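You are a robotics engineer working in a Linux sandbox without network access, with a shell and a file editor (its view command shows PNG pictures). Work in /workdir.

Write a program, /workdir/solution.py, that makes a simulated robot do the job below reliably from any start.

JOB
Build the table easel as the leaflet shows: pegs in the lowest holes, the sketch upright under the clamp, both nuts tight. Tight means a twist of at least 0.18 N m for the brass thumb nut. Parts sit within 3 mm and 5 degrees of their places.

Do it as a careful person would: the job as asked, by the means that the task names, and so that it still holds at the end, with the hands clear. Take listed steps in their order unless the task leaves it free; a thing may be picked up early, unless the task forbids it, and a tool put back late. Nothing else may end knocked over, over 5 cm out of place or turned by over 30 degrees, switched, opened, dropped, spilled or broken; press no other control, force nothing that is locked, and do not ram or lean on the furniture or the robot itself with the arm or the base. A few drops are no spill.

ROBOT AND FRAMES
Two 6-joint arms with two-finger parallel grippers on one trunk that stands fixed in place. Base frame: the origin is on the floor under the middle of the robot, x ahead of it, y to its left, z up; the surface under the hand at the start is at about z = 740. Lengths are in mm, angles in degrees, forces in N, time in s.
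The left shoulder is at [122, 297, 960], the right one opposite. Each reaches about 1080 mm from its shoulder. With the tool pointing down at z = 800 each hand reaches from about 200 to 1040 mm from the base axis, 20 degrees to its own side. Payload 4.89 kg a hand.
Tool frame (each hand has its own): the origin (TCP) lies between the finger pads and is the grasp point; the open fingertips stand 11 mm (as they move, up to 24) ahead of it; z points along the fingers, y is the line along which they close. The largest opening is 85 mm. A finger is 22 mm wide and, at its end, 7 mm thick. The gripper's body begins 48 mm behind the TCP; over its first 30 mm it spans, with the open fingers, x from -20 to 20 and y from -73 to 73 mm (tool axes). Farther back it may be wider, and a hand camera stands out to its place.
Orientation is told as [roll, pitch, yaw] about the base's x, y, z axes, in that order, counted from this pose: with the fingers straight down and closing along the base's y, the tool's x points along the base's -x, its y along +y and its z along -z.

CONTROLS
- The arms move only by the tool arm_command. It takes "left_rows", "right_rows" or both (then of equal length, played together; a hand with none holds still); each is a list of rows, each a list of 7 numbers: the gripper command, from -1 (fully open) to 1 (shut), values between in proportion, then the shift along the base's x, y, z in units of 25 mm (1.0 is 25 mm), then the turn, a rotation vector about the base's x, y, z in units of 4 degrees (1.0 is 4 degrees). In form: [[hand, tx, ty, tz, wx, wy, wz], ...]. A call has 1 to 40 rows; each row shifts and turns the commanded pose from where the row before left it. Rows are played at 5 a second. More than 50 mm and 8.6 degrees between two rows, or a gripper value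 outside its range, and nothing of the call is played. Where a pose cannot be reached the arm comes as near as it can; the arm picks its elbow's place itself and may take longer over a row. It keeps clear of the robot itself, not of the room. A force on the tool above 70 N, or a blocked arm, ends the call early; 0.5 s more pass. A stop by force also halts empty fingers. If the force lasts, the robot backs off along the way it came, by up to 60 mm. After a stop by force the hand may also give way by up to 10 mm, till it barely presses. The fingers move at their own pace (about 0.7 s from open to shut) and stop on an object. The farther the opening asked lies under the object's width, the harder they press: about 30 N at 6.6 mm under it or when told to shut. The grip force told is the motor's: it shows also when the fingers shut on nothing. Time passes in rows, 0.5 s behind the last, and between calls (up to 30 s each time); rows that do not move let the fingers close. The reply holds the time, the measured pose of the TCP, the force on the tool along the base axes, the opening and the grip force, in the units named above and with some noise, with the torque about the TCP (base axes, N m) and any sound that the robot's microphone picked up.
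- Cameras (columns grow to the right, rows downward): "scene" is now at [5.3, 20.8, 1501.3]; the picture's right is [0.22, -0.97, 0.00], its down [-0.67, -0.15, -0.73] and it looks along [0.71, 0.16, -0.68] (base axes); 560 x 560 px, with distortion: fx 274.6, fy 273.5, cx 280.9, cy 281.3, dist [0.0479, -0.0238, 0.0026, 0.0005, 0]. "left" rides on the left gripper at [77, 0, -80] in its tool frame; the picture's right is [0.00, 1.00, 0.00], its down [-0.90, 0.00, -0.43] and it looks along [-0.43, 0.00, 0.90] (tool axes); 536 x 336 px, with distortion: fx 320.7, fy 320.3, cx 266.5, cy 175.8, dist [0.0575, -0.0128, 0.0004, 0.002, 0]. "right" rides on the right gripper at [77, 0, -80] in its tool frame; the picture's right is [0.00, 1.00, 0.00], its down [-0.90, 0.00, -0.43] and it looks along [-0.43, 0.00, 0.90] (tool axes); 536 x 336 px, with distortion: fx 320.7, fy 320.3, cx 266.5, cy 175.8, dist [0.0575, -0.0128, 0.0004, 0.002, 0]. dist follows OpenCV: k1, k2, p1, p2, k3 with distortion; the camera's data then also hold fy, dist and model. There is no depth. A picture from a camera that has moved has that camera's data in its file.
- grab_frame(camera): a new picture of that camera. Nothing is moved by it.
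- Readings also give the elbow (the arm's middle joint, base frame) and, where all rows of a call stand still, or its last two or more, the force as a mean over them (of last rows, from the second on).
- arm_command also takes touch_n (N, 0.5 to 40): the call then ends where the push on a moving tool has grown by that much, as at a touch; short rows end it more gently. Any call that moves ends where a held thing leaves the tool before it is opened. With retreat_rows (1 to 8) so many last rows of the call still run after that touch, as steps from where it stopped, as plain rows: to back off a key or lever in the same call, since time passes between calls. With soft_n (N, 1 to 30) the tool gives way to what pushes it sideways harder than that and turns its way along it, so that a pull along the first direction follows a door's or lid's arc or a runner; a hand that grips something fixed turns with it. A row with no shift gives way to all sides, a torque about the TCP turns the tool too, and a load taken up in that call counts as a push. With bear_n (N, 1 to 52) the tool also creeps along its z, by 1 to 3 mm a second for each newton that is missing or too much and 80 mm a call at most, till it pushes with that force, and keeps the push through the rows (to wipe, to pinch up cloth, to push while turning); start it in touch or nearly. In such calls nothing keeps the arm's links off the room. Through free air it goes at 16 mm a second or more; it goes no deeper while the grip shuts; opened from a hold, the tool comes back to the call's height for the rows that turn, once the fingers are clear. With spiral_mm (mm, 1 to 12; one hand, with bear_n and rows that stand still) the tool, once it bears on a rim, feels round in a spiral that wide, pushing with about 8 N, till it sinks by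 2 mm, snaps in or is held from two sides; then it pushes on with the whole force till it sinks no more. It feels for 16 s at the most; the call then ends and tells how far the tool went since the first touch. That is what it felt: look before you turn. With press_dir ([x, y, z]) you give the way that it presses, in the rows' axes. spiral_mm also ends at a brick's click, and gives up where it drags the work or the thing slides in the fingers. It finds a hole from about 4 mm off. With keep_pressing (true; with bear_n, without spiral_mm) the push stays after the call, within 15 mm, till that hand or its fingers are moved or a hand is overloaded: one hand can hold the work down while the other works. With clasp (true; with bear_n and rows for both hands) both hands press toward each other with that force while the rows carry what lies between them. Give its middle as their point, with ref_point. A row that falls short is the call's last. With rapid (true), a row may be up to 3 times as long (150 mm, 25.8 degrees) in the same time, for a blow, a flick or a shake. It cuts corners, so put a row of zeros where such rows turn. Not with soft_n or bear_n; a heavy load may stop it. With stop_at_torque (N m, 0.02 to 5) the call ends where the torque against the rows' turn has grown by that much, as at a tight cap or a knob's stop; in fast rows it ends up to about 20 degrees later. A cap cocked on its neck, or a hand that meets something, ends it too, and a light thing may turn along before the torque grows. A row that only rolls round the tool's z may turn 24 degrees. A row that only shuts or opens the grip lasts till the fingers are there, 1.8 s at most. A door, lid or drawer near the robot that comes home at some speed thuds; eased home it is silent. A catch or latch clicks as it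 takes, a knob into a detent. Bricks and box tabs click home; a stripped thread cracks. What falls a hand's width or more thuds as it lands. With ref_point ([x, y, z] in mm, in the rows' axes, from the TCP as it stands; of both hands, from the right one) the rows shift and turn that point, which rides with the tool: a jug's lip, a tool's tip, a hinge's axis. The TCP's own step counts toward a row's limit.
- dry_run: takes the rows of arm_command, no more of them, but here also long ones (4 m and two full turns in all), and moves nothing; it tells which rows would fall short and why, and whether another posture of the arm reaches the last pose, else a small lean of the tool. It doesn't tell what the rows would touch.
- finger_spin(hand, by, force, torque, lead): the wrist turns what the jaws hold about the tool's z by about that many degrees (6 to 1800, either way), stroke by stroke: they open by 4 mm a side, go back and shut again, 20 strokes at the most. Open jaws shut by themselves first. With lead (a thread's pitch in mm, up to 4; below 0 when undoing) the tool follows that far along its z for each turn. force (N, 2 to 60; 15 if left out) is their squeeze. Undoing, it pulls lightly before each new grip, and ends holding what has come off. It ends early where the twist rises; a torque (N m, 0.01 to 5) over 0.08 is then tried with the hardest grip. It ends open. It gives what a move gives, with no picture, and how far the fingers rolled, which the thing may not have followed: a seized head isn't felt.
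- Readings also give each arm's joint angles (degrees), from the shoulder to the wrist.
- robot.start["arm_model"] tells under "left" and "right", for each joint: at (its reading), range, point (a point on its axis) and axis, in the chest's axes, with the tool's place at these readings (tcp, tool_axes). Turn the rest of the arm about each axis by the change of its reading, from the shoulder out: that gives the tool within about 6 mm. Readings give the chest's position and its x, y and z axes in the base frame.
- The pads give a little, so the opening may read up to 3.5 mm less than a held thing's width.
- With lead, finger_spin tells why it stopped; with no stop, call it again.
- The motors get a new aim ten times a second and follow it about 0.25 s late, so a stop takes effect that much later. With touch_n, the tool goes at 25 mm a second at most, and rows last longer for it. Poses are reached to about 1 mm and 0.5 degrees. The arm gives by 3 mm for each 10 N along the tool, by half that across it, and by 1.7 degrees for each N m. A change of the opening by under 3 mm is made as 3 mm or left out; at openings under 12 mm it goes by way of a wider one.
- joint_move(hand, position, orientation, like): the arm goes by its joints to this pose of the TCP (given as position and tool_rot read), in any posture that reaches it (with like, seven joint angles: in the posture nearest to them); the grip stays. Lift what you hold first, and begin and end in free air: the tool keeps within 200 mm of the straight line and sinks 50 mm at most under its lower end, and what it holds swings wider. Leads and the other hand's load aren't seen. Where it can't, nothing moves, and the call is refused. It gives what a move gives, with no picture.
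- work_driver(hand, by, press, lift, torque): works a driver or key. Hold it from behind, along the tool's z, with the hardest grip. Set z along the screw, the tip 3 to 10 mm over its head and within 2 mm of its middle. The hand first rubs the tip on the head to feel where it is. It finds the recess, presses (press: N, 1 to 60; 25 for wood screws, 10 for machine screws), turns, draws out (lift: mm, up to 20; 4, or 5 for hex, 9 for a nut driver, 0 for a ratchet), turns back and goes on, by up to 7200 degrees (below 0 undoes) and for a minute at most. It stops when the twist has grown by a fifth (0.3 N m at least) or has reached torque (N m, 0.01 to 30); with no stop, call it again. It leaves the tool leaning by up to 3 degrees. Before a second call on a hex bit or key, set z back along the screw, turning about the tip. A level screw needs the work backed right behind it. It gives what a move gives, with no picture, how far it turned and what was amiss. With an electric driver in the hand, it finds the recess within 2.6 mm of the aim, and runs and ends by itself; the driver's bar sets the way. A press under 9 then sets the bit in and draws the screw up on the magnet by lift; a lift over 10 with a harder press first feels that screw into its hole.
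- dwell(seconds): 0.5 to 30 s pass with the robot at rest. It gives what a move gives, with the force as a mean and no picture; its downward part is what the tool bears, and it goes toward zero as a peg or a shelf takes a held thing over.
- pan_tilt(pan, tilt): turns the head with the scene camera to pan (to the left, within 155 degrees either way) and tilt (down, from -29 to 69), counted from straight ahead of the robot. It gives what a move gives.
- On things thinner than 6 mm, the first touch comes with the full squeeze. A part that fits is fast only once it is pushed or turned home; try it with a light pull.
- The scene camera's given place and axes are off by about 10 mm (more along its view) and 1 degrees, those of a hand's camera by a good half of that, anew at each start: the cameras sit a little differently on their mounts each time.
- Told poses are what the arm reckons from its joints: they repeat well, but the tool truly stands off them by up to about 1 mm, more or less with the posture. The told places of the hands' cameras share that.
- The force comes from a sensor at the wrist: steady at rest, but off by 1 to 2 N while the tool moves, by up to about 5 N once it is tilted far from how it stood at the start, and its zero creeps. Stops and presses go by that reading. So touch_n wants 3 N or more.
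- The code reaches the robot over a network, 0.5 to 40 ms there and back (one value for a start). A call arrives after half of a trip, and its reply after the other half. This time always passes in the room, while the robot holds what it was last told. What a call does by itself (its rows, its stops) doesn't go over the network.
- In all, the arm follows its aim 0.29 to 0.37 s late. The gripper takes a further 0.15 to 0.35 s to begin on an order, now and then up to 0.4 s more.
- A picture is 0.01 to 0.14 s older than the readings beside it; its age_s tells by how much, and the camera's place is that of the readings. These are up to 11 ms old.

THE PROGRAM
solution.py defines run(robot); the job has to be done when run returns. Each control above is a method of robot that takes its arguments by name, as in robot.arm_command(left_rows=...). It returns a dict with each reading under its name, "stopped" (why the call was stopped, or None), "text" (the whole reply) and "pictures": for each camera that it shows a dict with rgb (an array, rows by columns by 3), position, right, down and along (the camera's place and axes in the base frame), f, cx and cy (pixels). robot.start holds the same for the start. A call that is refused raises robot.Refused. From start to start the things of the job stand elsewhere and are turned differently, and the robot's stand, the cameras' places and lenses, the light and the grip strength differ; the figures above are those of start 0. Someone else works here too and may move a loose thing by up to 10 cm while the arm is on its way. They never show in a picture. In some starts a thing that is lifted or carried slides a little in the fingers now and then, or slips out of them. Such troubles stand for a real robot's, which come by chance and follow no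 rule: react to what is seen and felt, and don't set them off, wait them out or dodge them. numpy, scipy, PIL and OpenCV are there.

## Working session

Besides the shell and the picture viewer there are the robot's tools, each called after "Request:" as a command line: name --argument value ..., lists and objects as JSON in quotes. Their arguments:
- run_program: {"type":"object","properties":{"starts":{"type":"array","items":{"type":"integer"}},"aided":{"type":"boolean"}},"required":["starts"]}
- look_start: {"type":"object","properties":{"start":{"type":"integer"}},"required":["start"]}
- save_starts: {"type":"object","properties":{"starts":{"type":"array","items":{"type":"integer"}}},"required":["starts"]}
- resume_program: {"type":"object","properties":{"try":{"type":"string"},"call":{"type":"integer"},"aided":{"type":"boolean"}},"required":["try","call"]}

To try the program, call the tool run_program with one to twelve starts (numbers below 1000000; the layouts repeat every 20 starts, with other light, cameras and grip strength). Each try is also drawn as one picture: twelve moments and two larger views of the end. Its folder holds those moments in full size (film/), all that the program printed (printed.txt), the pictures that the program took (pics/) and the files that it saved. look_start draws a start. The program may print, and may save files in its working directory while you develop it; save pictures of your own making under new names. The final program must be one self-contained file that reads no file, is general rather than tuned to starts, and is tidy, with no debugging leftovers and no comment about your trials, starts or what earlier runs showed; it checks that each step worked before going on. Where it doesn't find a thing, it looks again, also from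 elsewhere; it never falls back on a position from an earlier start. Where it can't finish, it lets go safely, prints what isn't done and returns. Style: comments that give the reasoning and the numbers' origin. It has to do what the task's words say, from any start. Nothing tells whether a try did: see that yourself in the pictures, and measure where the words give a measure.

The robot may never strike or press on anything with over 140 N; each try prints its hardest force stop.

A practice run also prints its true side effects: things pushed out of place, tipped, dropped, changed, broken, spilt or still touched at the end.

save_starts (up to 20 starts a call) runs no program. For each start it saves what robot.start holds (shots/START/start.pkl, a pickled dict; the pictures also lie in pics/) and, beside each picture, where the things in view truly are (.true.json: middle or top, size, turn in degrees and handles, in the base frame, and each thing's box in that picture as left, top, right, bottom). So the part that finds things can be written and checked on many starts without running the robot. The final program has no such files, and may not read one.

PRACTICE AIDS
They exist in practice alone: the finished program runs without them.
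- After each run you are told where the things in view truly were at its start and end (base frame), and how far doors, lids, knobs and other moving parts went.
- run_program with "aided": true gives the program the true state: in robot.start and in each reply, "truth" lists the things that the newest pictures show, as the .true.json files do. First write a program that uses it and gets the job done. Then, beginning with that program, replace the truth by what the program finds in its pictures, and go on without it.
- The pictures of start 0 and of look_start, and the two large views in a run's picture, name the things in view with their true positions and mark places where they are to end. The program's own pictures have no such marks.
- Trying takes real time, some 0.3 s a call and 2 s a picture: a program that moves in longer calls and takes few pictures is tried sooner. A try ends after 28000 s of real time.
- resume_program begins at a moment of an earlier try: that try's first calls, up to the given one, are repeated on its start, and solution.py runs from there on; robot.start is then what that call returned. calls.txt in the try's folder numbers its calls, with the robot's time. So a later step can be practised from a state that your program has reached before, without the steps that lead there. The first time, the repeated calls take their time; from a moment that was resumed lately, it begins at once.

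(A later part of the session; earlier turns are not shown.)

```bash
cd /workdir/dev; sed -n 1,50p p7_sight.py; cat p6_room.py
```

```text
# ---------------------------------------------------------------------------
# Finding things: by colour in a plan of the table, then exactly by their edges.
# ---------------------------------------------------------------------------
TEAL, GREY, WOOD, DARK, BRASS, FOUND, UNKNOWN = range(7)
# How far a resting thing's pose may be off, in mm and degrees. From afar, its height is better
# taken from what it lies on; close up, the arm's own error of up to 1 mm shows in it.
FROM_AFAR = (10, 10, 1e-3, 1e-3, 1e-3, 5)
CLOSE_UP = (10, 10, 0.7, 1e-3, 1e-3, 5)

# Kind: colour, the heights it may lie at, and the ways it can rest. The first of each is
# how the kit is laid out; the others count once the thing has fallen or is missed.
# Big things come first, as what they cover is left out of the search for the next.
LOOKS = {
    "base": (WOOD, [0], [shift()]),
    "leaflet": (GREY, [0], [shift()]),
    "canvas": (GREY, [8, 0], [shift(), rx(90), rx(-90)]),
    "block": (DARK, [0], [shift()]),
    "ledge": (WOOD, [0], [shift(), rx(173), rx(90), rx(-90)]),
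    "clamp": (WOOD, [0], [shift(), FLIP, rx(90), rx(-90)]),
    "upright": (WOOD, [0], [ry(90) @ rz(90), ry(90)]),
    "rail": (WOOD, [0], [shift(), rx(90)]),
    "cup": (GREY, [0], [shift(), FLIP, ry(86.3)]),
    "nut": (BRASS, [20, 0], [shift(), FLIP, ry(90)]),
    "washer": (BRASS, [28, 20, 0], [shift()]),
    "peg": (DARK, [0, 20], [shift(), ry(90)]),
}


def colours(view):
    """Each pixel's colour class. Against the table top, the first two tints are about
    (0.32, 0) for white and steel, (0.52, -0.33) for beech, (0.56, -0.22) for walnut and
    (0.58, -0.8) for brass; beech is lighter than the table and walnut darker."""
    red, blue, light = np.moveaxis(view.tints() - view.arm.teal, 2, 0)
    bare = np.hypot(red, blue) < 0.1
    light = light - (np.median(light[bare]) if bare.mean() > 0.03 else 0)     # the exposure follows the view
    # Where red is overexposed, the other two tints have to tell what is not table.
    red = np.where((view.rgb[..., 0] > 250) & ((blue < -0.15) | (light > 0.25)), np.maximum(red, 0.4), red)
    warm = (red > 0.2) & (blue < -0.22 * red)
    return np.select([view.blind, warm & (blue < -0.55), warm & (light > -0.15), warm, red > 0.18],
                     [UNKNOWN, BRASS, WOOD, DARK, GREY], TEAL).astype(np.uint8)


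def share(traces):
    """The share of the edge points that have a step within a pixel."""
    return sum(t.worth[np.abs(t.miss) < 1].sum() for t in traces) / (sum(t.worth.sum() for t in traces) + 3)


def fit(views, things, pivot, sigma, screens=(), reaches=(8, 4, 2.5)):


# ---------------------------------------------------------------------------
# What stands where, and ways for an arm between those things.
# ---------------------------------------------------------------------------
class Thing:
    def __init__(self, kind, pose, shape=None):
        self.kind, self.pose = kind, pose
        self.shape = shape or SHAPES[kind]
        self.held = None        # its pose in the tool frame while it is carried
        self.place = None       # its pose in the base's frame once it is built in

    def solids(self):
        return placed(self.shape, self.pose)

    def hull(self):
        """Points on its solids' edges, in its own frame, at most 15 mm apart."""
        points = []
        for pose, half in self.shape.solids:
            grid = [np.linspace(-h, h, 2 + int(h / 7.5)) for h in half]
            cloud = np.array(list(itertools.product(*grid)))
            points.append(apply(pose, cloud[(np.abs(cloud) > half - 1e-6).sum(1) >= 2]))
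        return np.vstack(points)

    def outline(self):
        return np.vstack([corners(*solid) for solid in self.solids()])

    def middle(self):
        return (self.outline().min(0) + self.outline().max(0)) / 2

    def footprint(self, border=0):
        centre, size, angle = cv2.minAreaRect(self.outline()[:, :2].astype(np.float32))
        return centre, (size[0] + 2 * border, size[1] + 2 * border), angle


class Obstacles:
    """Boxes, balls and the table top, for measuring how near an arm comes to them."""

    def __init__(self, solids, balls, table):
        solids = solids + [(shift(0, 0, table - 100), np.array([2000.0, 2000.0, 100.0]))]
        back = np.array([inv(pose) for pose, _ in solids])
        self.axes, self.origins = back[:, :3, :3].reshape(-1, 3).T, back[:, :3, 3].ravel()
        self.half = np.ravel([half for _, half in solids])
        self.balls = np.reshape(balls, (-1, 4))

    def gaps(self, balls):
        out = (np.abs(balls[:, :3] @ self.axes + self.origins) - self.half).reshape(len(balls), -1, 3)
        to_boxes = np.sqrt((np.maximum(out, 0) ** 2).sum(2).min(1))
        to_balls = (cdist(balls[:, :3], self.balls[:, :3]) - self.balls[:, 3]).min(1, initial=np.inf)
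        return np.minimum(to_boxes, to_balls) - balls[:, 3]


class Room:
    def __init__(self, robot):
        self.arms = [Arm(robot, "left"), Arm(robot, "right")]
        self.table = 740.0      # as the task tells it, until the cameras have measured it
        self.top = None         # the table top's outline
        self.things = []

    def other(self, arm):
        return self.arms[arm is self.arms[0]]

    def solids(self, but=()):
        """The boxes of all things; those in a hand are first moved to where it is now."""
        for arm in self.arms:
            if arm.load:
                arm.load.pose = arm.pose @ arm.load.held
        return [s for t in self.things if t not in but for s in t.solids()]

    def obstacles(self, arm, but=(), other_at=None):
        """All that is in an arm's way, with the other arm where it is, or at the given poses."""
        other, balls = self.other(arm), []
        for pose in other_at or [other.pose]:
            posture = other.posture(pose)
            if posture:     # with 6 mm for the doubt in the arms' model
                balls += [b + [0, 0, 0, 6] for b in other.balls(pose, other.width, posture[1]) if b[3] > 7.5]
        return Obstacles(self.solids([arm.load, *but]), balls, self.table)

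    def room_along(self, arm, poses, obstacles, width=None, load=None, close=False, enough=-np.inf):
        """The least clearance along the poses; -inf where the arm cannot follow them.
        load: points that ride along, in the tool frame. close: the fingertips are meant to
        come near and their place is well known, so their clearance counts four times."""
        least, last = np.inf, None
        for T in poses:
            posture = arm.posture(T)
            if posture is None or arm.slack(posture[0]) < 3:
                return -np.inf
            if last is not None and np.abs(posture[0] - last).max() > 60:     # across a joint's stop
                return -np.inf
            last = posture[0]
            balls = arm.balls(T, max(arm.width, arm.opening) if width is None else width, posture[1])
            if load is not None:
                balls = np.vstack([balls, np.c_[apply(T, load), np.zeros(len(load))]])
            least = min(least, (obstacles.gaps(balls) * np.where(close & (balls[:, 3] < 9), 4, 1)).min())
            if least < enough:
                break
        return least

    def route(self, arm, goal, but=(), start=None):
        """Poses that lead to the goal clear of everything: straight if that is free, else
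        lifted, else by way of the open air in front of the arm's shoulder."""
        start = arm.aim if start is None else start
        obstacles = self.obstacles(arm, but)
        load = None if arm.load is None else apply(arm.load.held, arm.load.hull())
        ends = [self.room_along(arm, [T], obstacles, load=load) for T in (start, goal)]
        if ends[1] <= 0:
            return None

        def raised(T):
            return [T, T @ shift(0, 0, -70)] + [moved(T, (0, 0, dz)) for dz in (60, 130, 210, 300) if T[2, 3] + dz < self.table + 520]

        hubs = [None]
        for x, y, z in ((520, 250, 400), (520, 0, 420), (480, 380, 250), (650, 250, 480), (400, 200, 300)):
            for T in (start, goal, DOWN):
                hubs.append(T.copy())
                hubs[-1][:3, 3] = x, arm.sign * y, self.table + z
        ways = [[T for T in (start, a, hub, b, goal) if T is not None]
                for a in raised(start) for b in raised(goal) for hub in hubs]
        ways.sort(key=lambda w: np.linalg.norm(np.diff([T[:3, 3] for T in w], axis=0), axis=1).sum() + 150 * len(w))
        legs = {}

        def leg(A, B, margin):
            """25 mm is kept in the open; next to an end, nearly what the end itself has."""
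            for T, room in zip((start, goal), ends):
                if np.allclose(A, T) or np.allclose(B, T):
                    margin = min(margin, room - 2)
            key = A.tobytes(), B.tobytes(), margin
            if key not in legs:
                legs[key] = [] if np.allclose(A, B) else None
                for spin in (0, 1, -1) if legs[key] is None else ():
                    poses = between(A, B, 20, 6, spin)
                    if self.room_along(arm, [A] + poses, obstacles, load=load, enough=margin) >= margin:
                        legs[key] = between(A, B, 40, 8, spin)
                        break
            return legs[key]

        for margin in (25, 10):
            for way in ways:
                poses = []
                for A, B in zip(way, way[1:]):
                    part = leg(A, B, margin)
                    if part is None:
                        break
                    poses += part + part[-1:]       # a row's rest keeps the corner from being cut
                else:
                    return poses or [goal]
        return None

    def guard_allows(self, arm, poses, busy):
        """Whether the robot's own guard, which keeps the arms wider apart than their shapes
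        need, lets one arm go through the poses and then the other through the busy ones."""
        other = self.other(arm)
        poses = [moved(poses[0], (0, 150 * arm.sign, 150))] + poses
        reply = arm.robot.dry_run(**{arm.side + "_rows": arm.rows(poses + poses[-1:] * len(busy)),
                                     other.side + "_rows": other.rows([other.aim] * len(poses) + busy)})
        log("  guard", reply["text"][:150])  #DEV
        return not any(key.endswith("would fall short") for key in reply)

    def travel(self, arm, goal, but=()):
        poses = self.route(arm, goal, but)
        if poses is None:
            raise Trouble("no free way for the %s arm" % arm.side)
        stopped = arm.play(poses)
        if stopped:
            raise Trouble("the %s arm stopped on its way: %s" % (arm.side, stopped))
        # A stop or a press leaves the robot's own aim unknown by some mm. In free air the
        # pose shows it again, to the 1 mm and 0.5 degrees within which poses are reached.
        off, askew = gap(arm.aim, arm.pose)
        log("  arrived", off, askew)  #DEV
        if off > 1.2 or askew > 0.5:
            arm.aim = arm.pose
```

```bash
cd /workdir/dev; cat p5_arm.py | sed -n 60,210p; cat > t_89c.py <<'E'
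from t_st import *
import pickle
W=state('039_start89',13); a=W.arms[0]
d=pickle.load(open('/workdir/runs/039_start89/v074.pkl','rb')); hover=d['tool']
d3=pickle.load(open('/workdir/runs/039_start89/v073.pkl','rb'))
goal=pickle.load(open('/workdir/runs/039_start89/v076.pkl','rb'))['tool']
def show(start,goal,mind):
    a.aim=a.pose=start; a.width=a.opening=48
    with W.minding([Thing("unknown", shift(x, 0, W.table), plain_shape((depth, 1600, height))) for x, depth, height in ((600, 400, 140), (1100, 640, 275))]*mind):
        print('ends',[round(W.room_along(a,[T],W.obstacles(a))) for T in (start,goal)])
        poses=W.route(a,goal)
    print([(tuple(int(v) for v in T[:3,3]),round(W.room_along(a,[T],W.obstacles(a)))) for T in poses])
show(d3['tool'],hover,0)
show(hover,goal,1)
E
python3 t_89c.py
```

```text
    roll = heading((inv(turn(tilt) @ A) @ B)[:3, 0]) + 360 * spin
    n = max(1, int(np.ceil(max(gap(A, B)[0] / step, np.linalg.norm([*tilt, roll]) / angle))))
    poses = []
    for t in np.arange(1, n + 1) / n:
        T = turn(tilt * t) @ A @ rz(roll * t)
        T[:3, 3] = (1 - t) * A[:3, 3] + t * B[:3, 3]
        poses.append(T)
    return poses


def angle_about(axis, a, b):
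    a, b = a - axis * (a @ axis), b - axis * (b @ axis)
    return np.degrees(np.arctan2(axis @ np.cross(a, b), a @ b))


class Arm:
    def __init__(self, robot, side):
        self.robot, self.side = robot, side
        self.sign = 1 if side == "left" else -1
        model = robot.start["arm_model"][side]
        chest = shift(*robot.start["chest position"])
        chest[:3, :3] = np.array(robot.start["chest axes"]).T
        used = [0, 1, 3, 4, 5, 6]       # the model's third joint is a fixed dummy
        self.at = np.array(model["at"])[used]
        self.range = np.array(model["range"])[used]
        self.points = apply(chest, np.array(model["point"])[used])
        self.axes = unit(np.array(model["axis"])[used] @ chest[:3, :3].T)
        self.tool = shift(*model["tcp"])
        self.tool[:3, :3] = np.array(model["tool_axes"]).T
        self.tool = chest @ self.tool
        self.mount = CAMERA             # the camera's pose in the tool frame, until it is measured
        self.teal = None                # the tints of the table top in this camera
        self.opening = 85.0             # as asked for
        self.rest = shift(470, 460 * self.sign, 1160) @ DOWN    # where it waits, clear of the work
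        self.load = self.hold = None    # the thing in the fingers, and how it was taken
        self.gripped = None             # its pose in the tool frame, going by the grip alone
        self.lost = False               # whether it has slipped out
        self.way_out = None             # in close quarters: the pose to back straight out to
        self.read(robot.start)
        self.aim = self.pose

    def read(self, reply):
        self.reply = reply
        heard(self)  #DEV
        self.pose = Rotation.from_euler("xyz", reply[self.side + "_tool_rot"], degrees=True).as_rotvec(degrees=True)
        self.pose = shift(*reply[self.side + "_position"]) @ turn(self.pose) @ DOWN
        self.force = np.array(reply.get(self.side + "_mean force", reply[self.side + "_contact_force"]), float)
        self.torque = np.array(reply[self.side + "_ft_torque"], float)
        self.width = float(reply[self.side + "_width"])
        self.squeeze = float(reply[self.side + "_gripper_force"])
        return reply

    def posture(self, T):
        """Joint angles for a tool pose, with the elbow and wrist bent as at the start, and
        the points along the arm; None where the pose is out of reach."""
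        up, lift, _, _, cross, roll = self.axes
        p = self.points
        wrist0 = p[5] + roll * ((p[4] - p[5]) @ roll)       # where the last two axes meet
        wrist = apply(T @ inv(self.tool), wrist0)
        offset, out = (wrist0 - p[0]) @ lift, (wrist - p[0])[:2]
        if np.linalg.norm(out) < abs(offset) + 80:
            return None
        pan = (heading(out) + np.degrees(np.arccos(offset / np.linalg.norm(out))) - heading(lift)) * up[2]
        swivel = shift(*p[0]) @ turn(up * pan) @ shift(*-p[0])
        T, wrist = inv(swivel) @ T, apply(inv(swivel), wrist)
        z0, z = self.tool[:3, 2], T[:3, 2]
        if abs(z @ lift) > 0.94:        # within 20 degrees of the wrist's singular pose
            return None
        pitch = angle_about(lift, np.cross(lift, z0), np.cross(lift, z))
        tilt = turn(lift * pitch)
        bend = angle_about(cross, z0, tilt[:3, :3].T @ z)
        spin = angle_about(roll, self.tool[:3, 0], (tilt @ turn(cross * bend))[:3, :3].T @ T[:3, 0])
        fore_end = wrist + apply(tilt, p[3] - wrist0)
        upper, fore, span = (v - lift * (v @ lift) for v in (p[2] - p[1], p[3] - p[2], fore_end - p[1]))
        a, b, c = (np.linalg.norm(v) for v in (upper, fore, span))
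        if not abs(a - b) < c < a + b:
            return None
        elbow = np.degrees(np.arccos((c * c - a * a - b * b) / (2 * a * b))) - angle_about(lift, upper, fore)
        shoulder = angle_about(lift, upper + apply(turn(lift * elbow), fore), span)
        change = np.array([pan, shoulder, elbow, (pitch - shoulder - elbow) * (self.axes[3] @ lift), bend, spin])
        middle = self.range.mean(1)
        q = middle + wrap(self.at + change - middle)
        knee = p[1] + apply(turn(lift * shoulder), p[2] - p[1])
        chain = [knee + lift * ((p[3] - p[2]) @ lift), fore_end, wrist + apply(tilt, p[4] - wrist0), wrist]
        return q, apply(swivel, chain)

    def slack(self, q):
        """Degrees left to the nearest joint stop. A straight elbow counts as one from 12
        degrees before: there the model's 6 mm of doubt matter."""
        return min((q - self.range[:, 0] - [0, 0, 10, 0, 0, 0]).min(), (self.range[:, 1] - q).min())

    def balls(self, T, width, chain):
        """Hand, wrist and forearm as balls in the base frame. The forearm's end is 64 mm in
        radius and the wrist's links 46 mm; each gets the model's 6 mm of doubt on top."""
        hand = hand_balls(width)
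        links = [np.c_[np.linspace(a, b, len(radii)), radii]
                 for a, b, radii in zip(chain, chain[1:], ([70] * 10, (70, 64, 52, 52), (52, 52, 52)))]
        return np.vstack([np.c_[apply(T, hand[:, :3]), hand[:, 3]]] + links)

    def rows(self, poses):
        rows, last = [], self.aim
        for T in poses:
            rows.append([1 - self.opening / 42.5, *(T[:3, 3] - last[:3, 3]) / 25, *rotvec_of(T @ inv(last)) / 4])
            last = T
        return [[float(v) for v in row] for row in rows]

    def play(self, poses, **options):
        """Run through the poses; returns why the arm stopped early, or None."""
        for i in range(0, len(poses), 40):
            chunk = poses[i:i + 40]
            reply = self.read(self.robot.arm_command(**{self.side + "_rows": self.rows(chunk)}, **options))
            self.aim = chunk[-1]
            # A push bends the arm by up to 0.3 mm a newton; any more is a shortfall.
            off, askew = gap(self.aim, self.pose)
            short = off > 6 + 0.35 * np.linalg.norm(self.force) or askew > 4
            if reply["stopped"] or short or "bear_n" in options:
                self.aim = self.pose
            if self.load and "left the tool" in str(reply["stopped"]):
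                self.lost = True
                raise Trouble("the %s has slipped out of the fingers" % self.load.kind)
            if reply["stopped"] or (short and "bear_n" not in options):
                return reply["stopped"] or "the arm fell short"
        return None

    def line(self, T, step=25.0, rest=0, **options):
        """Go straight to T, then stand for some rows, which gives a mean force."""
        return self.play(between(self.aim, T, step) + [T] * rest, **options)

    def settle(self, T):
        """Go to T and take out the millimetre by which the arm stops off its aim."""
        aim = T
        for _ in range(4):
            stopped = self.line(aim, 5, rest=1)
            miss = T[:3, 3] - self.pose[:3, 3]
            if stopped or not 0.3 < np.linalg.norm(miss) < 3:
                break
            aim = moved(aim, miss)
        return stopped

    def back_out(self):
        if self.way_out is not None:
            self.line(self.way_out, 12)
            self.way_out = None

    def jaws(self, opening):
        self.opening = float(np.clip(opening, 0, 85))
        self.play([self.aim] * 3)

    def look(self):
        return keep(View(self.robot.grab_frame(camera=self.side)["pictures"][self.side], self))  #DEV
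        return View(self.robot.grab_frame(camera=self.side)["pictures"][self.side], self)
ends [36, 46]
[((704, 106, 1089), 59), ((704, 106, 1119), 85), ((704, 106, 1119), 85), ((701, 95, 1108), 73), ((698, 83, 1097), 63), ((696, 72, 1087), 55), ((693, 61, 1076), 52), ((690, 50, 1065), 45), ((687, 38, 1055), 40), ((684, 27, 1044), 31), ((682, 16, 1033), 26), ((679, 4, 1022), 28), ((676, -6, 1012), 32), ((673, -17, 1001), 29), ((670, -29, 990), 32), ((668, -40, 980), 34), ((665, -51, 969), 37), ((662, -63, 958), 46), ((659, -74, 947), 54), ((656, -85, 937), 65), ((653, -97, 926), 76), ((651, -108, 915), 84), ((648, -119, 905), 77), ((645, -130, 894), 72), ((642, -142, 883), 66), ((639, -153, 872), 62), ((637, -164, 862), 60), ((634, -176, 851), 56), ((631, -187, 840), 46), ((631, -187, 840), 46)]
ends [-12, 252]
[((627, -152, 857), 59), ((624, -117, 874), 68), ((620, -82, 892), 71), ((616, -47, 909), 56), ((613, -12, 926), 21), ((609, 22, 943), 3), ((605, 58, 960), 7), ((602, 93, 977), 3), ((598, 128, 994), 9), ((595, 163, 1011), 8), ((591, 198, 1029), 18), ((587, 233, 1046), 49), ((584, 268, 1063), 70), ((580, 303, 1080), 95), ((576, 338, 1097), 128), ((573, 373, 1114), 163), ((569, 408, 1131), 201), ((565, 443, 1148), 239), ((562, 479, 1165), 277), ((558, 514, 1183), 315), ((558, 514, 1183), 315)]
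```

```bash
cd /workdir/runs; python3 - <<'E'
import glob,re
for d in sorted(glob.glob('03[569]_start*')):
    L=open(d+'/log.txt').read().split('\n'); cur=None; out=[]
    for i,l in enumerate(L):
        m=re.search(r'take (\w+) (\w+)',l)
        if m:
            cur=m[1]
            if cur in('nut','washer'): out.append('| %s %s'%(cur[0],m[2][0])); first=True
        if cur=='nut':
            if 'fingers rolled' in l:
                if first:
                    p=re.search(r'\[\s*(\S+)\s+(\S+)\s+(\S+)',L[i-1]); out.append('on@'+p[3]); first=False
                out.append(re.search(r'rolled: (-?\d+)',l)[1]+('T' if 'torque asked' in l else '!' if 'stopped' in l else ''))
            if ' spin ' in l and ('torque asked' in L[i-1]): out.append('L'+l.split()[3])
        if cur in('nut','washer') and ' result ' in l:
            p=re.search(r'\[\s*(\S+)\s+(\S+)\s+(\S+)',l); out.append('r'+p[3])
    print(d[-2:],' '.join(out)[:230])
E
grep -n "take nut" 039_start94/log.txt; awk 'f||/take nut/&&++n==2{f=1;print}' 039_start94/log.txt | cut -c1-220 | sed -n 14,48p
```

```text
71 | w l r-0.24 | w r r-0.84 | n l on@4.72 1060 900 204T L-1.74 r-0.8 | n r | n r on@6.68 930 900 307T L-0.14 r1.25
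72 
73 | w r r0.3 | w r r0.57 | n r | n l on@6.91 980 900 305T L2.33 r0.86 | n r on@7.1 1060 900 203T L2.96 r1.29
74 | w r r-0.26 | w r r-0.89 | n r on@6.52 1030 900 253T L-0.30 r1.15 | n r on@6.11 950 900 304T L0.11 r0.83
75 | w l r0.04 r-0.24 | w r r-0.09 | n l on@5.69 1130 900 268T L-1.89 r0.43 | n r
76 | w l r0.11 | w r r-0.42 | n l on@7.14 1170 900 103T L1.75 r0.98 | n r | n r on@6.5 1100 900 128T L1.83 r1.13
77 | w r r-0.37 | w r r-0.2 | n r on@5.85 940 900 328T L-0.93 r1.13 | n r on@6.32 940 900 338T L-1.14 r1.95
78 | w l r-0.32 | w r | w r
79 | w l r0.99 | w r r0.51 | n l on@6.41 980 900 281T L1.32 r1.06 | n l
80 | w l r-0.03 | w r r0.23 | n l on@5.28 960 900 307T L-1.00 r0.71 | n l on@5.62 1090 900 181T L0.33 r0.08
81 | w r r0.17 | w r r-1.41 | n r | n l on@4.6 1010 900 277T L-2.66 r-0.45 | n r on@5.38 1150 900 127T L1.91 r0.33
82 | w r r0.05 | w r r0.05 | n r on@4.56 1150 900 128T L-2.00 r-0.47 | n r on@6.6 950 900 309T L2.54 r0.39
83 | w r r2.26 r-0.5 r0.93 | w r r0.02 r-1.06 r0.3 | n r on@5.7 1110 900 181T L1.21 r0.9 r-0.13 r-2.24 | n r on@5.65 940 900 304T L-0.17 r0.72 r-1.68 r0.37
84 | w l r-1.43 r0.19 r1.17 | w r r-0. r1.81 r-4.49 | n r | n l on@7.61 910 900 362T L1.07 r1.61 r-0.65 r-2.92 | n r | n l on@6.31 980 900 280T L1.19 r0.79 r-0.91 r0.52
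85 | w l r0.38 | w r r-0.65 | n l on@5.9 980 900 303T L0.86 r0.98 | n l on@6.16 990 900 278T L2.95 r1.15
86 | w r r0.6 | w r r0.27 | n r on@5.25 1030 900 253T L-0.94 r0.08 | n r on@6.5 940 900 304T L2.01 r0.8
87 | w r r-0.09 | w r r0.96 | n r on@5.73 1000 900 276T L2.16 r0.49 | n r on@5.85 950 900 302T L-0.57 r0.4
88 | w r r1.21 | w r r0.52 | n r on@7.23 1180 900 104T L0.61 r1.83 | n r on@6.8 940 900 305T L-0.10 r0.99
89 | w l r-0.68 | w l r-0.75 | n l | n l on@7.39 90! 0! 0! 0! 0! 0! 0! 0! r-0.56 r-4.01 r0.09 r-4.67 | n l on@6.91 180! -130! 1050 900 900 900 900 900 r-0.34 r1.53 r0.8 r-4.71 | n l on@7.04 120! -360 901 900 900 900 900 900 r-2.04 r-
90 | w r r0.58 | w r r3.04 r2.5 r0.44 r3.05 r2.16 r2.63 | n l on@6.27 1180 900 80T L0.52 r1.39 | n r on@5.54 1030 900 252T L-0.79 r0.07
91 | w r r0.36 | w r r-0.54 | n l on@7.37 1060 900 227T L0.47 r2.49 | n r on@6.13 900 900 361T L2.66 r1.59
92 | w r r-0.32 | w r r0.12 | n r on@6.08 1120 900 126T L0.00 r1.53 | n r on@5.94 920 900 302T L-0.08 r1.44
93 | w r r0.29 | w r r0.08 | n r | n r | n l on@6.58 980 900 286T L-0.49 r0.31 | n r on@5.99 910 900 306T L1.30 r0.71
94 | w r r-1.2 | w r r1.15 | n r on@6.67 910 900 361T L0.85 r1.79 | n r on@6.51 950 900 303T L3.34 0T L3.56 0T L3.64 0T L3.95 0T L4.07 -360 r1.49 r1.75 r1.44
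95 | w l r-0.11 | w r r0.28 | n l on@5.64 980 900 328T L1.58 r0.36 | n l on@5.71 1110 900 126T L-0.36 r1.25
96 | w l r-0.05 | w r r-0.34 | n l on@6.05 1020 900 281T L1.87 r0.58 | n r on@6.07 920 900 306T L-1.48 r1.43
321: 565.0 take nut right merit -1.1 cost 0.0 opening 48
346: 775.4 take nut right merit 0.0 cost 0.0 opening 48
 801.3      [-0.42 -0.23  9.88 -0.14 -0.12  0.09] [0. 0. 0.] [0. 0. 0.] 26.70
 802.2      [ 0.69  0.25  7.94 -0.14 -0.12  0.09] [0.1  0.06 0.22] [-0.02 -0.   -0.02] 26.70
 803.1      [ 0.4  -0.24  6.51 -0.04 -0.12  0.09] [-0.03  0.59  3.27] [-0.04 -0.06 -0.01] 26.70
 867.9    # right ['fingers rolled: 950.0', 'strokes: 6'] [ 1.1 -0.4  2.9] 26.70
 867.9     spin 1800 4.80 39.60 [-0.25 -0.46 -0.5 ] [ 0.08 -0.07 -0.03]
 933.5    # right ['fingers rolled: 900.0', 'strokes: 6'] [-0.25 -0.46 -0.5 ] 39.60
 933.5     spin 1800 3.49 40.90 [-0.16 -0.39 -0.07] [ 0.11  0.02 -0.04]
 971.1    # right ['fingers rolled: 303.0', 'strokes: 4', 'stopped: the twist at the wrist rose to the torque asked for'] [-0.16 -0.39 -0.07] 40.90
 971.1     spin 1800 3.34 40.30 [ 0.25 -0.44 -0.03] [ 0.04  0.01 -0.03]
 985.0    # right ['fingers rolled: 0.0', 'strokes: 2', 'stopped: the twist at the wrist rose to the torque asked for'] [ 0.25 -0.44 -0.03] 40.30
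 985.0     spin -360 3.56 39.30 [-0.21 -0.38  0.  ] [ 0.06 -0.02 -0.01]
 997.3    # right ['fingers rolled: 0.0', 'strokes: 2', 'stopped: the twist at the wrist rose to the torque asked for'] [-0.21 -0.38  0.  ] 39.30
 997.3     spin 1800 3.64 39.30 [ 0.38 -0.04  0.2 ] [ 0.    0.01 -0.04]
1011.0    # right ['fingers rolled: 0.0', 'strokes: 2', 'stopped: the twist at the wrist rose to the torque asked for'] [ 0.38 -0.04  0.2 ] 39.30
1011.0     spin -360 3.95 39.30 [ 0.1  -0.08 -0.47] [-0.01  0.    0.01]
1024.2    # right ['fingers rolled: 0.0', 'strokes: 2', 'stopped: the twist at the wrist rose to the torque asked for'] [ 0.1  -0.08 -0.47] 39.30
1024.2     spin 1800 4.07 39.30 [-0.16 -0.31 -0.06] [-0.01 -0.04  0.02]
1060.4    # right ['fingers rolled: -360.0', 'strokes: 4'] [-0.16 -0.31 -0.06] 39.30
1060.4     spin -360 5.35 39.30 [ 0.02 -0.07  0.17] [ 0.07 -0.02 -0.03]
1063.0   result [ 0.35  0.06  1.49  0.21 -0.44 -0.  ] 0.75 [0.75, 0.77, 0.35]
1063.0   AGAIN 1.49 False
1065.8    # right ['right hand out of reach, approached as far as the arm can: row 10 (row 10: joint 6 at its end (1 is at the shoulder); short by 2.0 mm and 6.0 degrees)'] [-0.4  0.1 -0.6] 39.30
1068.2   result [ 0.14  0.22  1.75  0.27 -0.48 -0.  ] 0.74 [0.74, 0.77, 0.32]
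1068.2   AGAIN 1.75 False
1071.1    # right ['right hand out of reach, approached as far as the arm can: row 10 (row 10: joint 6 at its end (1 is at the shoulder); short by 1.0 mm and 6.0 degrees)'] [ 0.2  0.4 -0.3] 39.30
1073.5   result [ 0.04  0.2   1.44  0.18 -0.48 -0.  ] 0.74 [0.74, 0.8, 0.36]
1073.5 == checkpoint 15
1073.5 take cup right merit -5.2 cost 5.0 opening 69
1077.9   arrived 0.78 0.20
1077.9 sight cup [-0.48 -1.16  0.57  0.   -0.   -0.01] 0.87
1080.9   down [-0.25 -0.09  0.34 -0.2   0.   -0.01] [-0.2 -0.6 -0.9] None 
1082.8   shut [-0.27 -0.09  0.24 -0.2   0.   -0.01] 46.50 35.70 [-0.39 -0.61 -0.79]
1087.8   arrived 1.25 0.14
1087.8   in hand [ 0.11 -0.07 -0.11 -0.01 -0.01 -0.  ] 0.78
1087.8   loose [ 0.19 -0.19 -0.01] 0.79 0.79
```

```bash
cd /workdir/dev; cat > t_stud2.py <<'E'
from vw import *
import sys,time,re
g['log']=lambda *a:None; DEV['shots']=False
seqs=[]
for run in sorted(glob.glob('/workdir/runs/03[569]_start*'))[int(sys.argv[1])::2]:
    fs=sorted(glob.glob(run+'/v*.pkl')); cur=[]
    for p in fs:
        d=pickle.load(open(p,'rb')); held=[t[0] for t in d['things'] if t[3] is not None]
        if held and held[0]=='nut' and d['tool'][2,3]>960: cur.append(p)
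        else:
            if len(cur)>=3 and d['tool'][2,3]>960 and not held: seqs.append((run[-2:],cur,p))
            cur=[]
def once(cur,mode):
    W,arm,v0=load(None,cur[0]); th=arm.load
    place=min((p for k,p in STEPS if k==th.kind),key=lambda p:gap(W.base.pose@p,th.pose)[0])
    up=min(W.built(['upright']),key=lambda t:gap(t.place,place)[0]); wa=min(W.built(['washer']),key=lambda t:gap(t.place,place)[0]); views=[]
    for i,p in enumerate(cur):
        W2,a2,v=load(None,p); v.load=a2.load.solids(); views.append(v)
        if i==0: W.sight_easel(views)
        if mode==0: grp,pivot,sig=[up],up.pose@shift(0,0,18),(1.2,1.2,.7,.6,.6,.3)
        elif mode==1: grp,pivot,sig=[up,wa],up.pose@shift(0,0,18),(1.2,1.2,.7,.6,.6,.3)
        else: grp,pivot,sig=[wa],wa.pose,(3,3,mode/4,.1,.1,.1)
        move,e=fit(views,grp,pivot,sig,W.solids(grp+[th]),(14,8,4,2.5) if mode else (10,5,2.5))
        for t in grp: t.pose=move@t.pose
    return grp[-1].pose@inv(grp[-1].place)@place,e
for s,cur,res in seqs:
    out=[]; truth=None
    for mode in (6,0,1,2):
        goal,e=once(cur,mode)
        if truth is None:
            ref=goal
            W3,a3,v3=load(None,res); mv,e3=fit([v3],[Thing('nut',goal)],goal,(3,3,.3,.1,.1,.1),W3.solids([t for t in W3.things if t.kind=='nut' and t.place is None]),(10,5,2.5)); truth=mv@goal
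            out.append('final %5.1f %5.1f (%.2f) e %.2f'%(*(inv(ref)@truth)[:2,3],e3,e))
        else: out.append('%5.1f %5.1f %5.1f (%.2f)'%(*(inv(ref)@goal)[:3,3],e))
    print(s,' | '.join(out),flush=True)
E
(python3 t_stud2.py 0 > /tmp/a.txt &  python3 t_stud2.py 1 > /tmp/b.txt; wait); sort /tmp/a.txt /tmp/b.txt
```

```text
71 final  -0.0  -0.6 (0.88) e 0.89 |  -0.8  -0.3  -0.4 (0.68) |  -0.0  -0.0  -0.0 (0.73) |   0.0  -0.0  -0.1 (0.89)
71 final  -0.7  -2.2 (0.92) e 0.00 |   0.2  -1.2   0.8 (0.78) |   0.1  -0.0  -0.1 (0.88) |   0.0  -0.1   0.2 (0.95)
73 final  -0.7  -0.2 (0.92) e 0.89 |   0.3  -0.8  -0.8 (0.84) |   0.3  -0.0  -0.4 (0.84) |   0.3  -0.0  -0.4 (0.91)
73 final  -0.8  -1.1 (0.87) e 0.82 |  -0.4  -0.3  -0.9 (0.66) |  -0.2   0.3  -0.4 (0.75) |  -0.2   0.4  -0.6 (0.74)
74 final   0.5  -1.5 (0.86) e 0.91 |   0.6  -0.0  -0.9 (0.87) |   0.0   0.1  -0.3 (0.88) |   0.0   0.3  -0.5 (0.92)
74 final  -0.8  -1.6 (0.92) e 0.94 |  -0.4  -0.4   0.2 (0.87) |  -0.1  -0.0   0.1 (0.85) |  -0.1   0.0   0.2 (0.94)
75 final   2.8  -1.2 (0.85) e 0.80 |   0.7  -0.4   0.3 (0.84) |   0.2  -0.1   0.2 (0.84) |   0.1   0.0   0.1 (0.82)
76 final  -1.0  -2.6 (0.89) e 0.77 |  -0.4  -0.7   0.0 (0.79) |   0.0  -0.1  -0.1 (0.66) |   0.2  -0.1  -0.0 (0.73)
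76 final  -2.9  -0.1 (0.88) e 0.81 |  -1.5  -0.7  -0.9 (0.81) |  -0.3  -0.0  -0.4 (0.64) |  -0.3  -0.0  -0.5 (0.80)
77 final  -0.7  -0.7 (0.85) e 0.86 |   0.2  -0.1  -0.7 (0.74) |   0.2  -0.0  -0.3 (0.84) |   0.4  -0.0  -0.5 (0.88)
77 final  -1.5  -0.3 (0.89) e 0.95 |  -0.4  -0.6   0.0 (0.81) |   0.0  -0.0  -0.0 (0.79) |  -0.1   0.0   0.1 (0.95)
79 final  -1.7  -1.1 (0.83) e 0.89 |   0.3  -0.6  -0.2 (0.72) |   0.2  -0.1  -0.3 (0.78) |   0.1   0.0  -0.1 (0.90)
80 final  -0.0  -0.6 (0.95) e 0.90 |   0.4  -0.5   0.3 (0.61) |   0.1  -0.0   0.0 (0.83) |  -0.1  -0.0   0.2 (0.89)
80 final  -0.3  -1.4 (0.89) e 0.00 |  -0.2  -0.9   0.9 (0.76) |   0.1  -0.1   0.1 (0.78) |   0.2  -0.2   0.4 (0.84)
81 final  -0.7  -0.7 (0.90) e 0.83 |  -0.6  -0.8   0.1 (0.64) |   0.1  -0.0   0.1 (0.70) |   0.0   0.0   0.0 (0.82)
81 final  -1.2  -0.3 (0.90) e 0.91 |  -0.9  -0.6   1.1 (0.80) |  -0.2  -0.2   0.6 (0.84) |  -0.3  -0.2   0.8 (0.87)
82 final  -0.8  -3.0 (0.93) e 0.90 |   0.0  -0.5  -0.4 (0.78) |   0.1  -0.1  -0.2 (0.83) |   0.2  -0.0  -0.3 (0.89)
83 final  -0.5  -2.6 (0.90) e 0.79 |   0.3  -0.4  -0.3 (0.74) |   0.1  -0.1  -0.1 (0.74) |   0.1   0.0  -0.2 (0.77)
83 final  -1.2  -3.6 (0.75) e 0.88 |  -0.5  -0.5   0.3 (0.62) |  -0.1  -0.0  -0.0 (0.70) |   0.0  -0.0   0.1 (0.88)
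84 final  -0.4  -0.4 (0.86) e 0.83 |  -0.1  -1.4  -0.8 (0.74) |  -0.1   0.0   0.1 (0.82) |  -0.0   0.0  -0.2 (0.85)
85 final  -0.0  -1.6 (0.90) e 0.89 |   0.2  -0.4  -0.4 (0.75) |   0.1  -0.1  -0.3 (0.86) |   0.1  -0.0  -0.3 (0.91)
85 final  -0.4  -2.2 (0.93) e 0.93 |   0.2  -0.4   0.2 (0.73) |   0.0  -0.1   0.0 (0.83) |  -0.0  -0.0   0.0 (0.93)
86 final  -0.9  -0.8 (0.92) e 0.92 |  -0.4  -0.5   0.3 (0.88) |   0.0  -0.0  -0.0 (0.83) |  -0.0   0.0   0.1 (0.92)
87 final  -0.3  -0.7 (0.92) e 0.91 |  -0.4  -0.8   0.3 (0.86) |  -0.1  -0.2   0.1 (0.80) |   0.0   0.0  -0.0 (0.91)
87 final  -0.8  -0.8 (0.92) e 0.93 |  -0.2  -0.5   0.1 (0.84) |  -0.0  -0.1  -0.0 (0.84) |   0.0   0.0  -0.1 (0.94)
88 final  -0.2  -0.8 (0.88) e 0.78 |  -0.6  -0.6  -0.5 (0.78) |  -0.2  -0.1  -0.2 (0.70) |  -0.0  -0.0  -0.2 (0.79)
88 final  -1.1  -0.5 (0.90) e 0.84 |  -0.5  -0.4   0.2 (0.75) |  -0.1  -0.0   0.1 (0.78) |  -0.0   0.0   0.0 (0.84)
89 final   0.1   0.1 (0.19) e 0.78 |   3.9   1.2   0.1 (0.28) |  -0.0  -0.0  -0.1 (0.60) |  -0.0  -0.0   0.0 (0.79)
89 final   0.4  -1.4 (0.29) e 0.79 |   3.3  -1.3   1.0 (0.30) |  -0.3  -0.1   0.4 (0.76) |  -0.2   0.0   0.5 (0.75)
89 final  -1.0   2.1 (0.29) e 0.00 |   0.7   4.6   1.1 (0.14) |  -0.1  -0.1   0.4 (0.63) |  -0.1  -0.2   0.8 (0.74)
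90 final   0.5   0.7 (0.83) e 0.00 |   1.6   0.8   0.8 (0.67) |   0.6   2.9   0.6 (0.34) |  -1.0   3.6   0.8 (0.34)
90 final  -0.8  -0.5 (0.83) e 0.75 |  -0.3  -0.7   0.0 (0.71) |  -0.0  -0.1  -0.0 (0.64) |  -0.0  -0.0  -0.0 (0.75)
91 final   0.1   1.1 (0.64) e 0.86 |   0.0  -0.5   0.1 (0.83) |  -0.0  -0.1   0.0 (0.89) |  -0.0  -0.1   0.2 (0.85)
91 final  -0.9  -1.8 (0.80) e 0.86 |  -0.5  -0.4   0.1 (0.84) |  -0.1  -0.0   0.2 (0.75) |  -0.0   0.0   0.1 (0.86)
92 final   0.2  -0.9 (0.90) e 0.82 |  -0.3  -0.7  -0.3 (0.81) |  -0.1  -0.1   0.0 (0.75) |  -0.0  -0.0  -0.1 (0.82)
92 final  -1.2  -0.3 (0.85) e 0.90 |  -0.3  -0.5  -0.2 (0.88) |  -0.1  -0.1  -0.0 (0.86) |   0.1   0.0  -0.1 (0.91)
93 final  -0.9  -1.3 (0.89) e 0.84 |  -0.2  -0.6  -0.3 (0.78) |  -0.0  -0.0   0.0 (0.75) |   0.0  -0.0  -0.1 (0.84)
93 final  -0.9  -1.9 (0.95) e 0.91 |  -0.1  -0.7  -0.3 (0.91) |   0.0  -0.0  -0.1 (0.82) |   0.0  -0.0  -0.1 (0.92)
94 final   1.1  -0.6 (0.83) e 0.86 |   0.3  -0.7  -0.5 (0.81) |   0.4  -0.6  -1.0 (0.79) |   0.1  -0.1  -0.2 (0.86)
94 final  -0.3  -1.0 (0.67) e 0.87 |   0.0  -0.7  -0.4 (0.80) |   0.2  -0.4  -0.4 (0.77) |  -0.0   0.0  -0.0 (0.88)
95 final  -0.5  -0.2 (0.78) e 0.81 |   0.5  -0.7   0.8 (0.75) |   0.1  -0.2   0.5 (0.74) |   0.2  -0.2   0.7 (0.77)
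95 final  -1.0  -0.9 (0.85) e 0.90 |  -0.2  -0.4  -0.3 (0.75) |   0.0  -0.1  -0.2 (0.80) |   0.1  -0.0  -0.2 (0.90)
96 final  -0.7  -0.2 (0.89) e 0.90 |  -0.5  -0.4  -0.2 (0.82) |   0.1  -0.2  -0.5 (0.81) |   0.1  -0.0  -0.2 (0.91)
96 final  -1.2  -0.4 (0.88) e 0.85 |  -0.6  -0.6   0.3 (0.78) |  -0.4  -0.3   0.5 (0.83) |  -0.1  -0.0   0.1 (0.85)
```

```bash
cd /workdir/runs; python3 - <<'E'
import glob,re,collections
S=collections.defaultdict(list)
for d in sorted(glob.glob('03[569]_start*')):
    L=open(d+'/log.txt').read().split('\n'); cur=None; last=[]
    for l in L:
        m=re.search(r'take (\w+) (\w+)',l)
        if m: cur=m[1]; last=[]
        if ' in hand ' in l: last=[]
        m=re.search(r'mate \[.*?\] (\S+) top',l)
        if m: last.append(float(m[1]))
        if re.match(r'\s*[\d.]+\s+\[',l) and last: S[cur].append((min(last),d[-2:])); last=[]
for k,v in S.items(): print(k,len(v),sorted(v)[:7])
E
grep -n "take washer" 039_start90/log.txt; awk 'f||/take washer/&&++n==2{f=1;print}' 039_start90/log.txt | grep -v "seat \|found " | cut -c1-170 | sed -n 1,48p; ls 039_start90/*washer*
```

```text
upright 52 [(0.77, '74'), (0.84, '73'), (0.86, '80'), (0.88, '76'), (0.89, '79'), (0.91, '89'), (0.91, '93')]
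peg 52 [(0.66, '80'), (0.68, '78'), (0.72, '92'), (0.73, '87'), (0.74, '89'), (0.8, '72'), (0.81, '75')]
ledge 25 [(0.46, '88'), (0.53, '87'), (0.53, '89'), (0.57, '92'), (0.62, '75'), (0.67, '84'), (0.68, '82')]
canvas 25 [(0.0, '81'), (0.25, '82'), (0.34, '80'), (0.35, '73'), (0.39, '88'), (0.41, '75'), (0.41, '78')]
clamp 25 [(0.57, '92'), (0.66, '75'), (0.67, '74'), (0.68, '77'), (0.68, '90'), (0.72, '80'), (0.72, '87')]
rail 26 [(0.0, '82'), (0.43, '94'), (0.58, '77'), (0.63, '80'), (0.67, '90'), (0.7, '79'), (0.71, '74')]
washer 50 [(0.0, '71'), (0.0, '73'), (0.0, '75'), (0.0, '78'), (0.0, '79'), (0.0, '80'), (0.0, '81')]
nut 47 [(0.16, '89'), (0.28, '89'), (0.3, '89'), (0.61, '80'), (0.62, '83'), (0.64, '81'), (0.66, '73')]
cup 25 [(0.75, '91'), (0.75, '91'), (0.75, '91'), (0.77, '91'), (0.87, '85'), (0.88, '96'), (0.89, '93')]
329: 608.9 take washer right merit -6.7 cost 2.0 opening 43
352: 648.9 take washer right merit -4.2 cost 0.0 opening 43
 648.9 take washer right merit -4.2 cost 0.0 opening 43
 654.3   arrived 0.50 0.18
 654.3 sight washer [-0.28  0.22  0.14 -0.   -0.   -0.  ] 0.90
 657.2   down [ 0.14 -0.84  0.35 -0.1   0.1   0.11] [ 0.  -0.4  0.9] None 
 659.1   shut [ 0.14 -0.84  0.45 -0.1   0.1   0.11] 19.50 33.10 [-0.09 -0.39  0.81]
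 665.5   arrived 0.43 0.07
 665.5   in hand [-0.15 -0.05 -0.02 -0.    0.   -0.  ] 0.72
 665.5   loose [ 0.11 -0.36 -0.  ] 0.74 0.74
 665.5   easel [ 0.1  -0.21  0.97 -0.   -0.    0.07] 0.83
 665.5   mate [ 0.01  0.01  0.   -0.03  0.02  0.  ] 0.82 top [0.09 0.13 0.  ]
 667.7   in hand [-0.14 -0.04 -0.02 -0.    0.   -0.  ] 0.80
 667.7   mate [ 0.02 -0.05 -0.26 -0.04  0.01  0.  ] 0.88 top [ 0.17  0.22 -0.26]
 669.9   in hand [ 1.55 -0.1   0.04 -0.   -0.   -0.  ] 0.59
 669.9   loose [ 0.64  1.32 -0.97] 0.74 0.70
 669.9   mate [ 0.   -0.09 -0.01 -0.03  0.02  0.  ] 0.83 top [ 0.24  0.26 -0.27]
 671.9   in hand [ 1.59 -0.07  0.05 -0.   -0.   -0.  ] 0.72
 671.9   loose [ 0.65  1.37 -0.8 ] 0.85 0.81
 671.9   mate [-0.01 -0.08  0.01 -0.01 -0.02  0.  ] 0.85 top [ 0.17  0.22 -0.26]
 674.6      [-0.11  0.07 12.01  0.05  0.03 -0.06] [0. 0. 0.] [0. 0. 0.] 19.20
 675.5      [ 0.47  0.12 10.18  0.05  0.03 -0.06] [-0.38  0.1  -0.07] [-0.01 -0.04 -0.01] 19.20
 676.4      [-0.02 -0.06  7.05  0.05  0.03 -0.06] [ 0.5  -0.55 -0.09] [ 0.09  0.09 -0.01] 19.20
 677.2      [-0.48 -0.    6.96  0.12 -0.09 -0.04] [ 0.16 -0.04  4.  ] [ 0.04  0.05 -0.  ] 19.20
 680.9   result [ 0.12  0.49  3.04  0.1  -0.    0.  ] 0.58 [0.58, 0.61, 0.71]
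 692.3   result [ 0.18  0.43  2.5   0.08 -0.03 -0.  ] 0.47 [0.47, 0.48, 0.47]
 692.3 TROUBLE the washer is not seen in its place 
 696.5   arrived 1.28 0.36
 712.8   arrived 1.61 0.37
 739.6   arrived 0.79 0.22
 739.6   hunt washer 0.35 [1157.09  206.89  741.17] 0
 739.6 == checkpoint 112
 743.9   arrived 1.08 0.34
 743.9   result [-0.19 -1.19  0.44 -0.03 -0.03  0.  ] 0.42 [0.42, 0.44, 0.38]
 755.1   result [-0.92  0.06  3.05  0.11  0.09 -0.  ] 0.50 [0.5, 0.5, 0.47]
 755.1   result [-1.74  0.13  2.16 -0.01 -0.02  0.  ] 0.49 [0.49, 0.44, 0.39]
 765.5   result [-1.12  0.89  2.63 -0.01  0.18  0.  ] 0.51 [0.51, 0.51, 0.48]
 765.5 == checkpoint 13
 765.5 take nut left merit -5.7 cost 0.0 opening 48
 769.3   arrived 1.79 0.22
 769.3 sight nut [-0.62  0.58  0.13 -0.   -0.   -0.  ] 0.80
 772.3   down [ 0.84 -0.38  0.68  0.2  -0.2  -0.  ] [ 0.3 -0.2  0.2] None 
 774.1   shut [ 0.84 -0.38  0.48  0.2  -0.2  -0.  ] 26.70 32.80 [0.4  0.17 0.13]
 781.3   arrived 1.51 0.11
 781.3   in hand [-0.25  0.05 -0.02  0.    0.01  0.  ] 0.71
 781.3   loose [-0.93  0.77  1.04] 0.81 0.78
 781.3   easel [-0.87  0.07 -0.82  0.   -0.   -0.51] 0.74
 781.3   mate [ 0.05  0.04 -0.01 -0.03  0.05  0.  ] 0.60 top [ 0.25  0.17 -0.01]
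 783.6   in hand [-0.21 -0.06 -0.01 -0.    0.   -0.  ] 0.69
 783.6   loose [-1.06  0.97  1.  ] 0.82 0.79
039_start90/s038_sight_washer.jpg
039_start90/s039_line_washer.jpg
039_start90/s040_line_washer.jpg
039_start90/s041_line_washer.jpg
039_start90/s042_line_washer.jpg
039_start90/s043_done_washer.jpg
039_start90/s044_sight_washer.jpg
039_start90/s045_line_washer.jpg
039_start90/s046_line_washer.jpg
039_start90/s047_line_washer.jpg
039_start90/s048_line_washer.jpg
039_start90/s049_done_washer.jpg
039_start90/s050_done_washer.jpg
039_start90/s052_done_washer.jpg
039_start90/s053_done_washer.jpg
039_start90/s054_done_washer.jpg
039_start90/s055_done_washer.jpg
```

```bash
cd /workdir/dev; cat > t_90.py <<'E'
from vw import *
from mont import mont
ims=[]
for p in sorted(glob.glob('/workdir/runs/039_start90/v*.pkl')):
    d=pickle.load(open(p,'rb'))
    if 670<d['time']<693 or 743<d['time']<744 or 781<d['time']<786:
        W,a,v=load(None,p)
        im=zoom(v,[],apply(W.base.pose@EASEL,(60 if d['time']<780 else -60,0,250)),half=50,s=4); cv2.putText(im,str(d['time']),(4,16),0,.55,(0,255,255),1); ims.append(im)
mont(ims,'/workdir/m0.png',4,1,flip=False)
E
python3 t_90.py
```

```text
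(no output)
```

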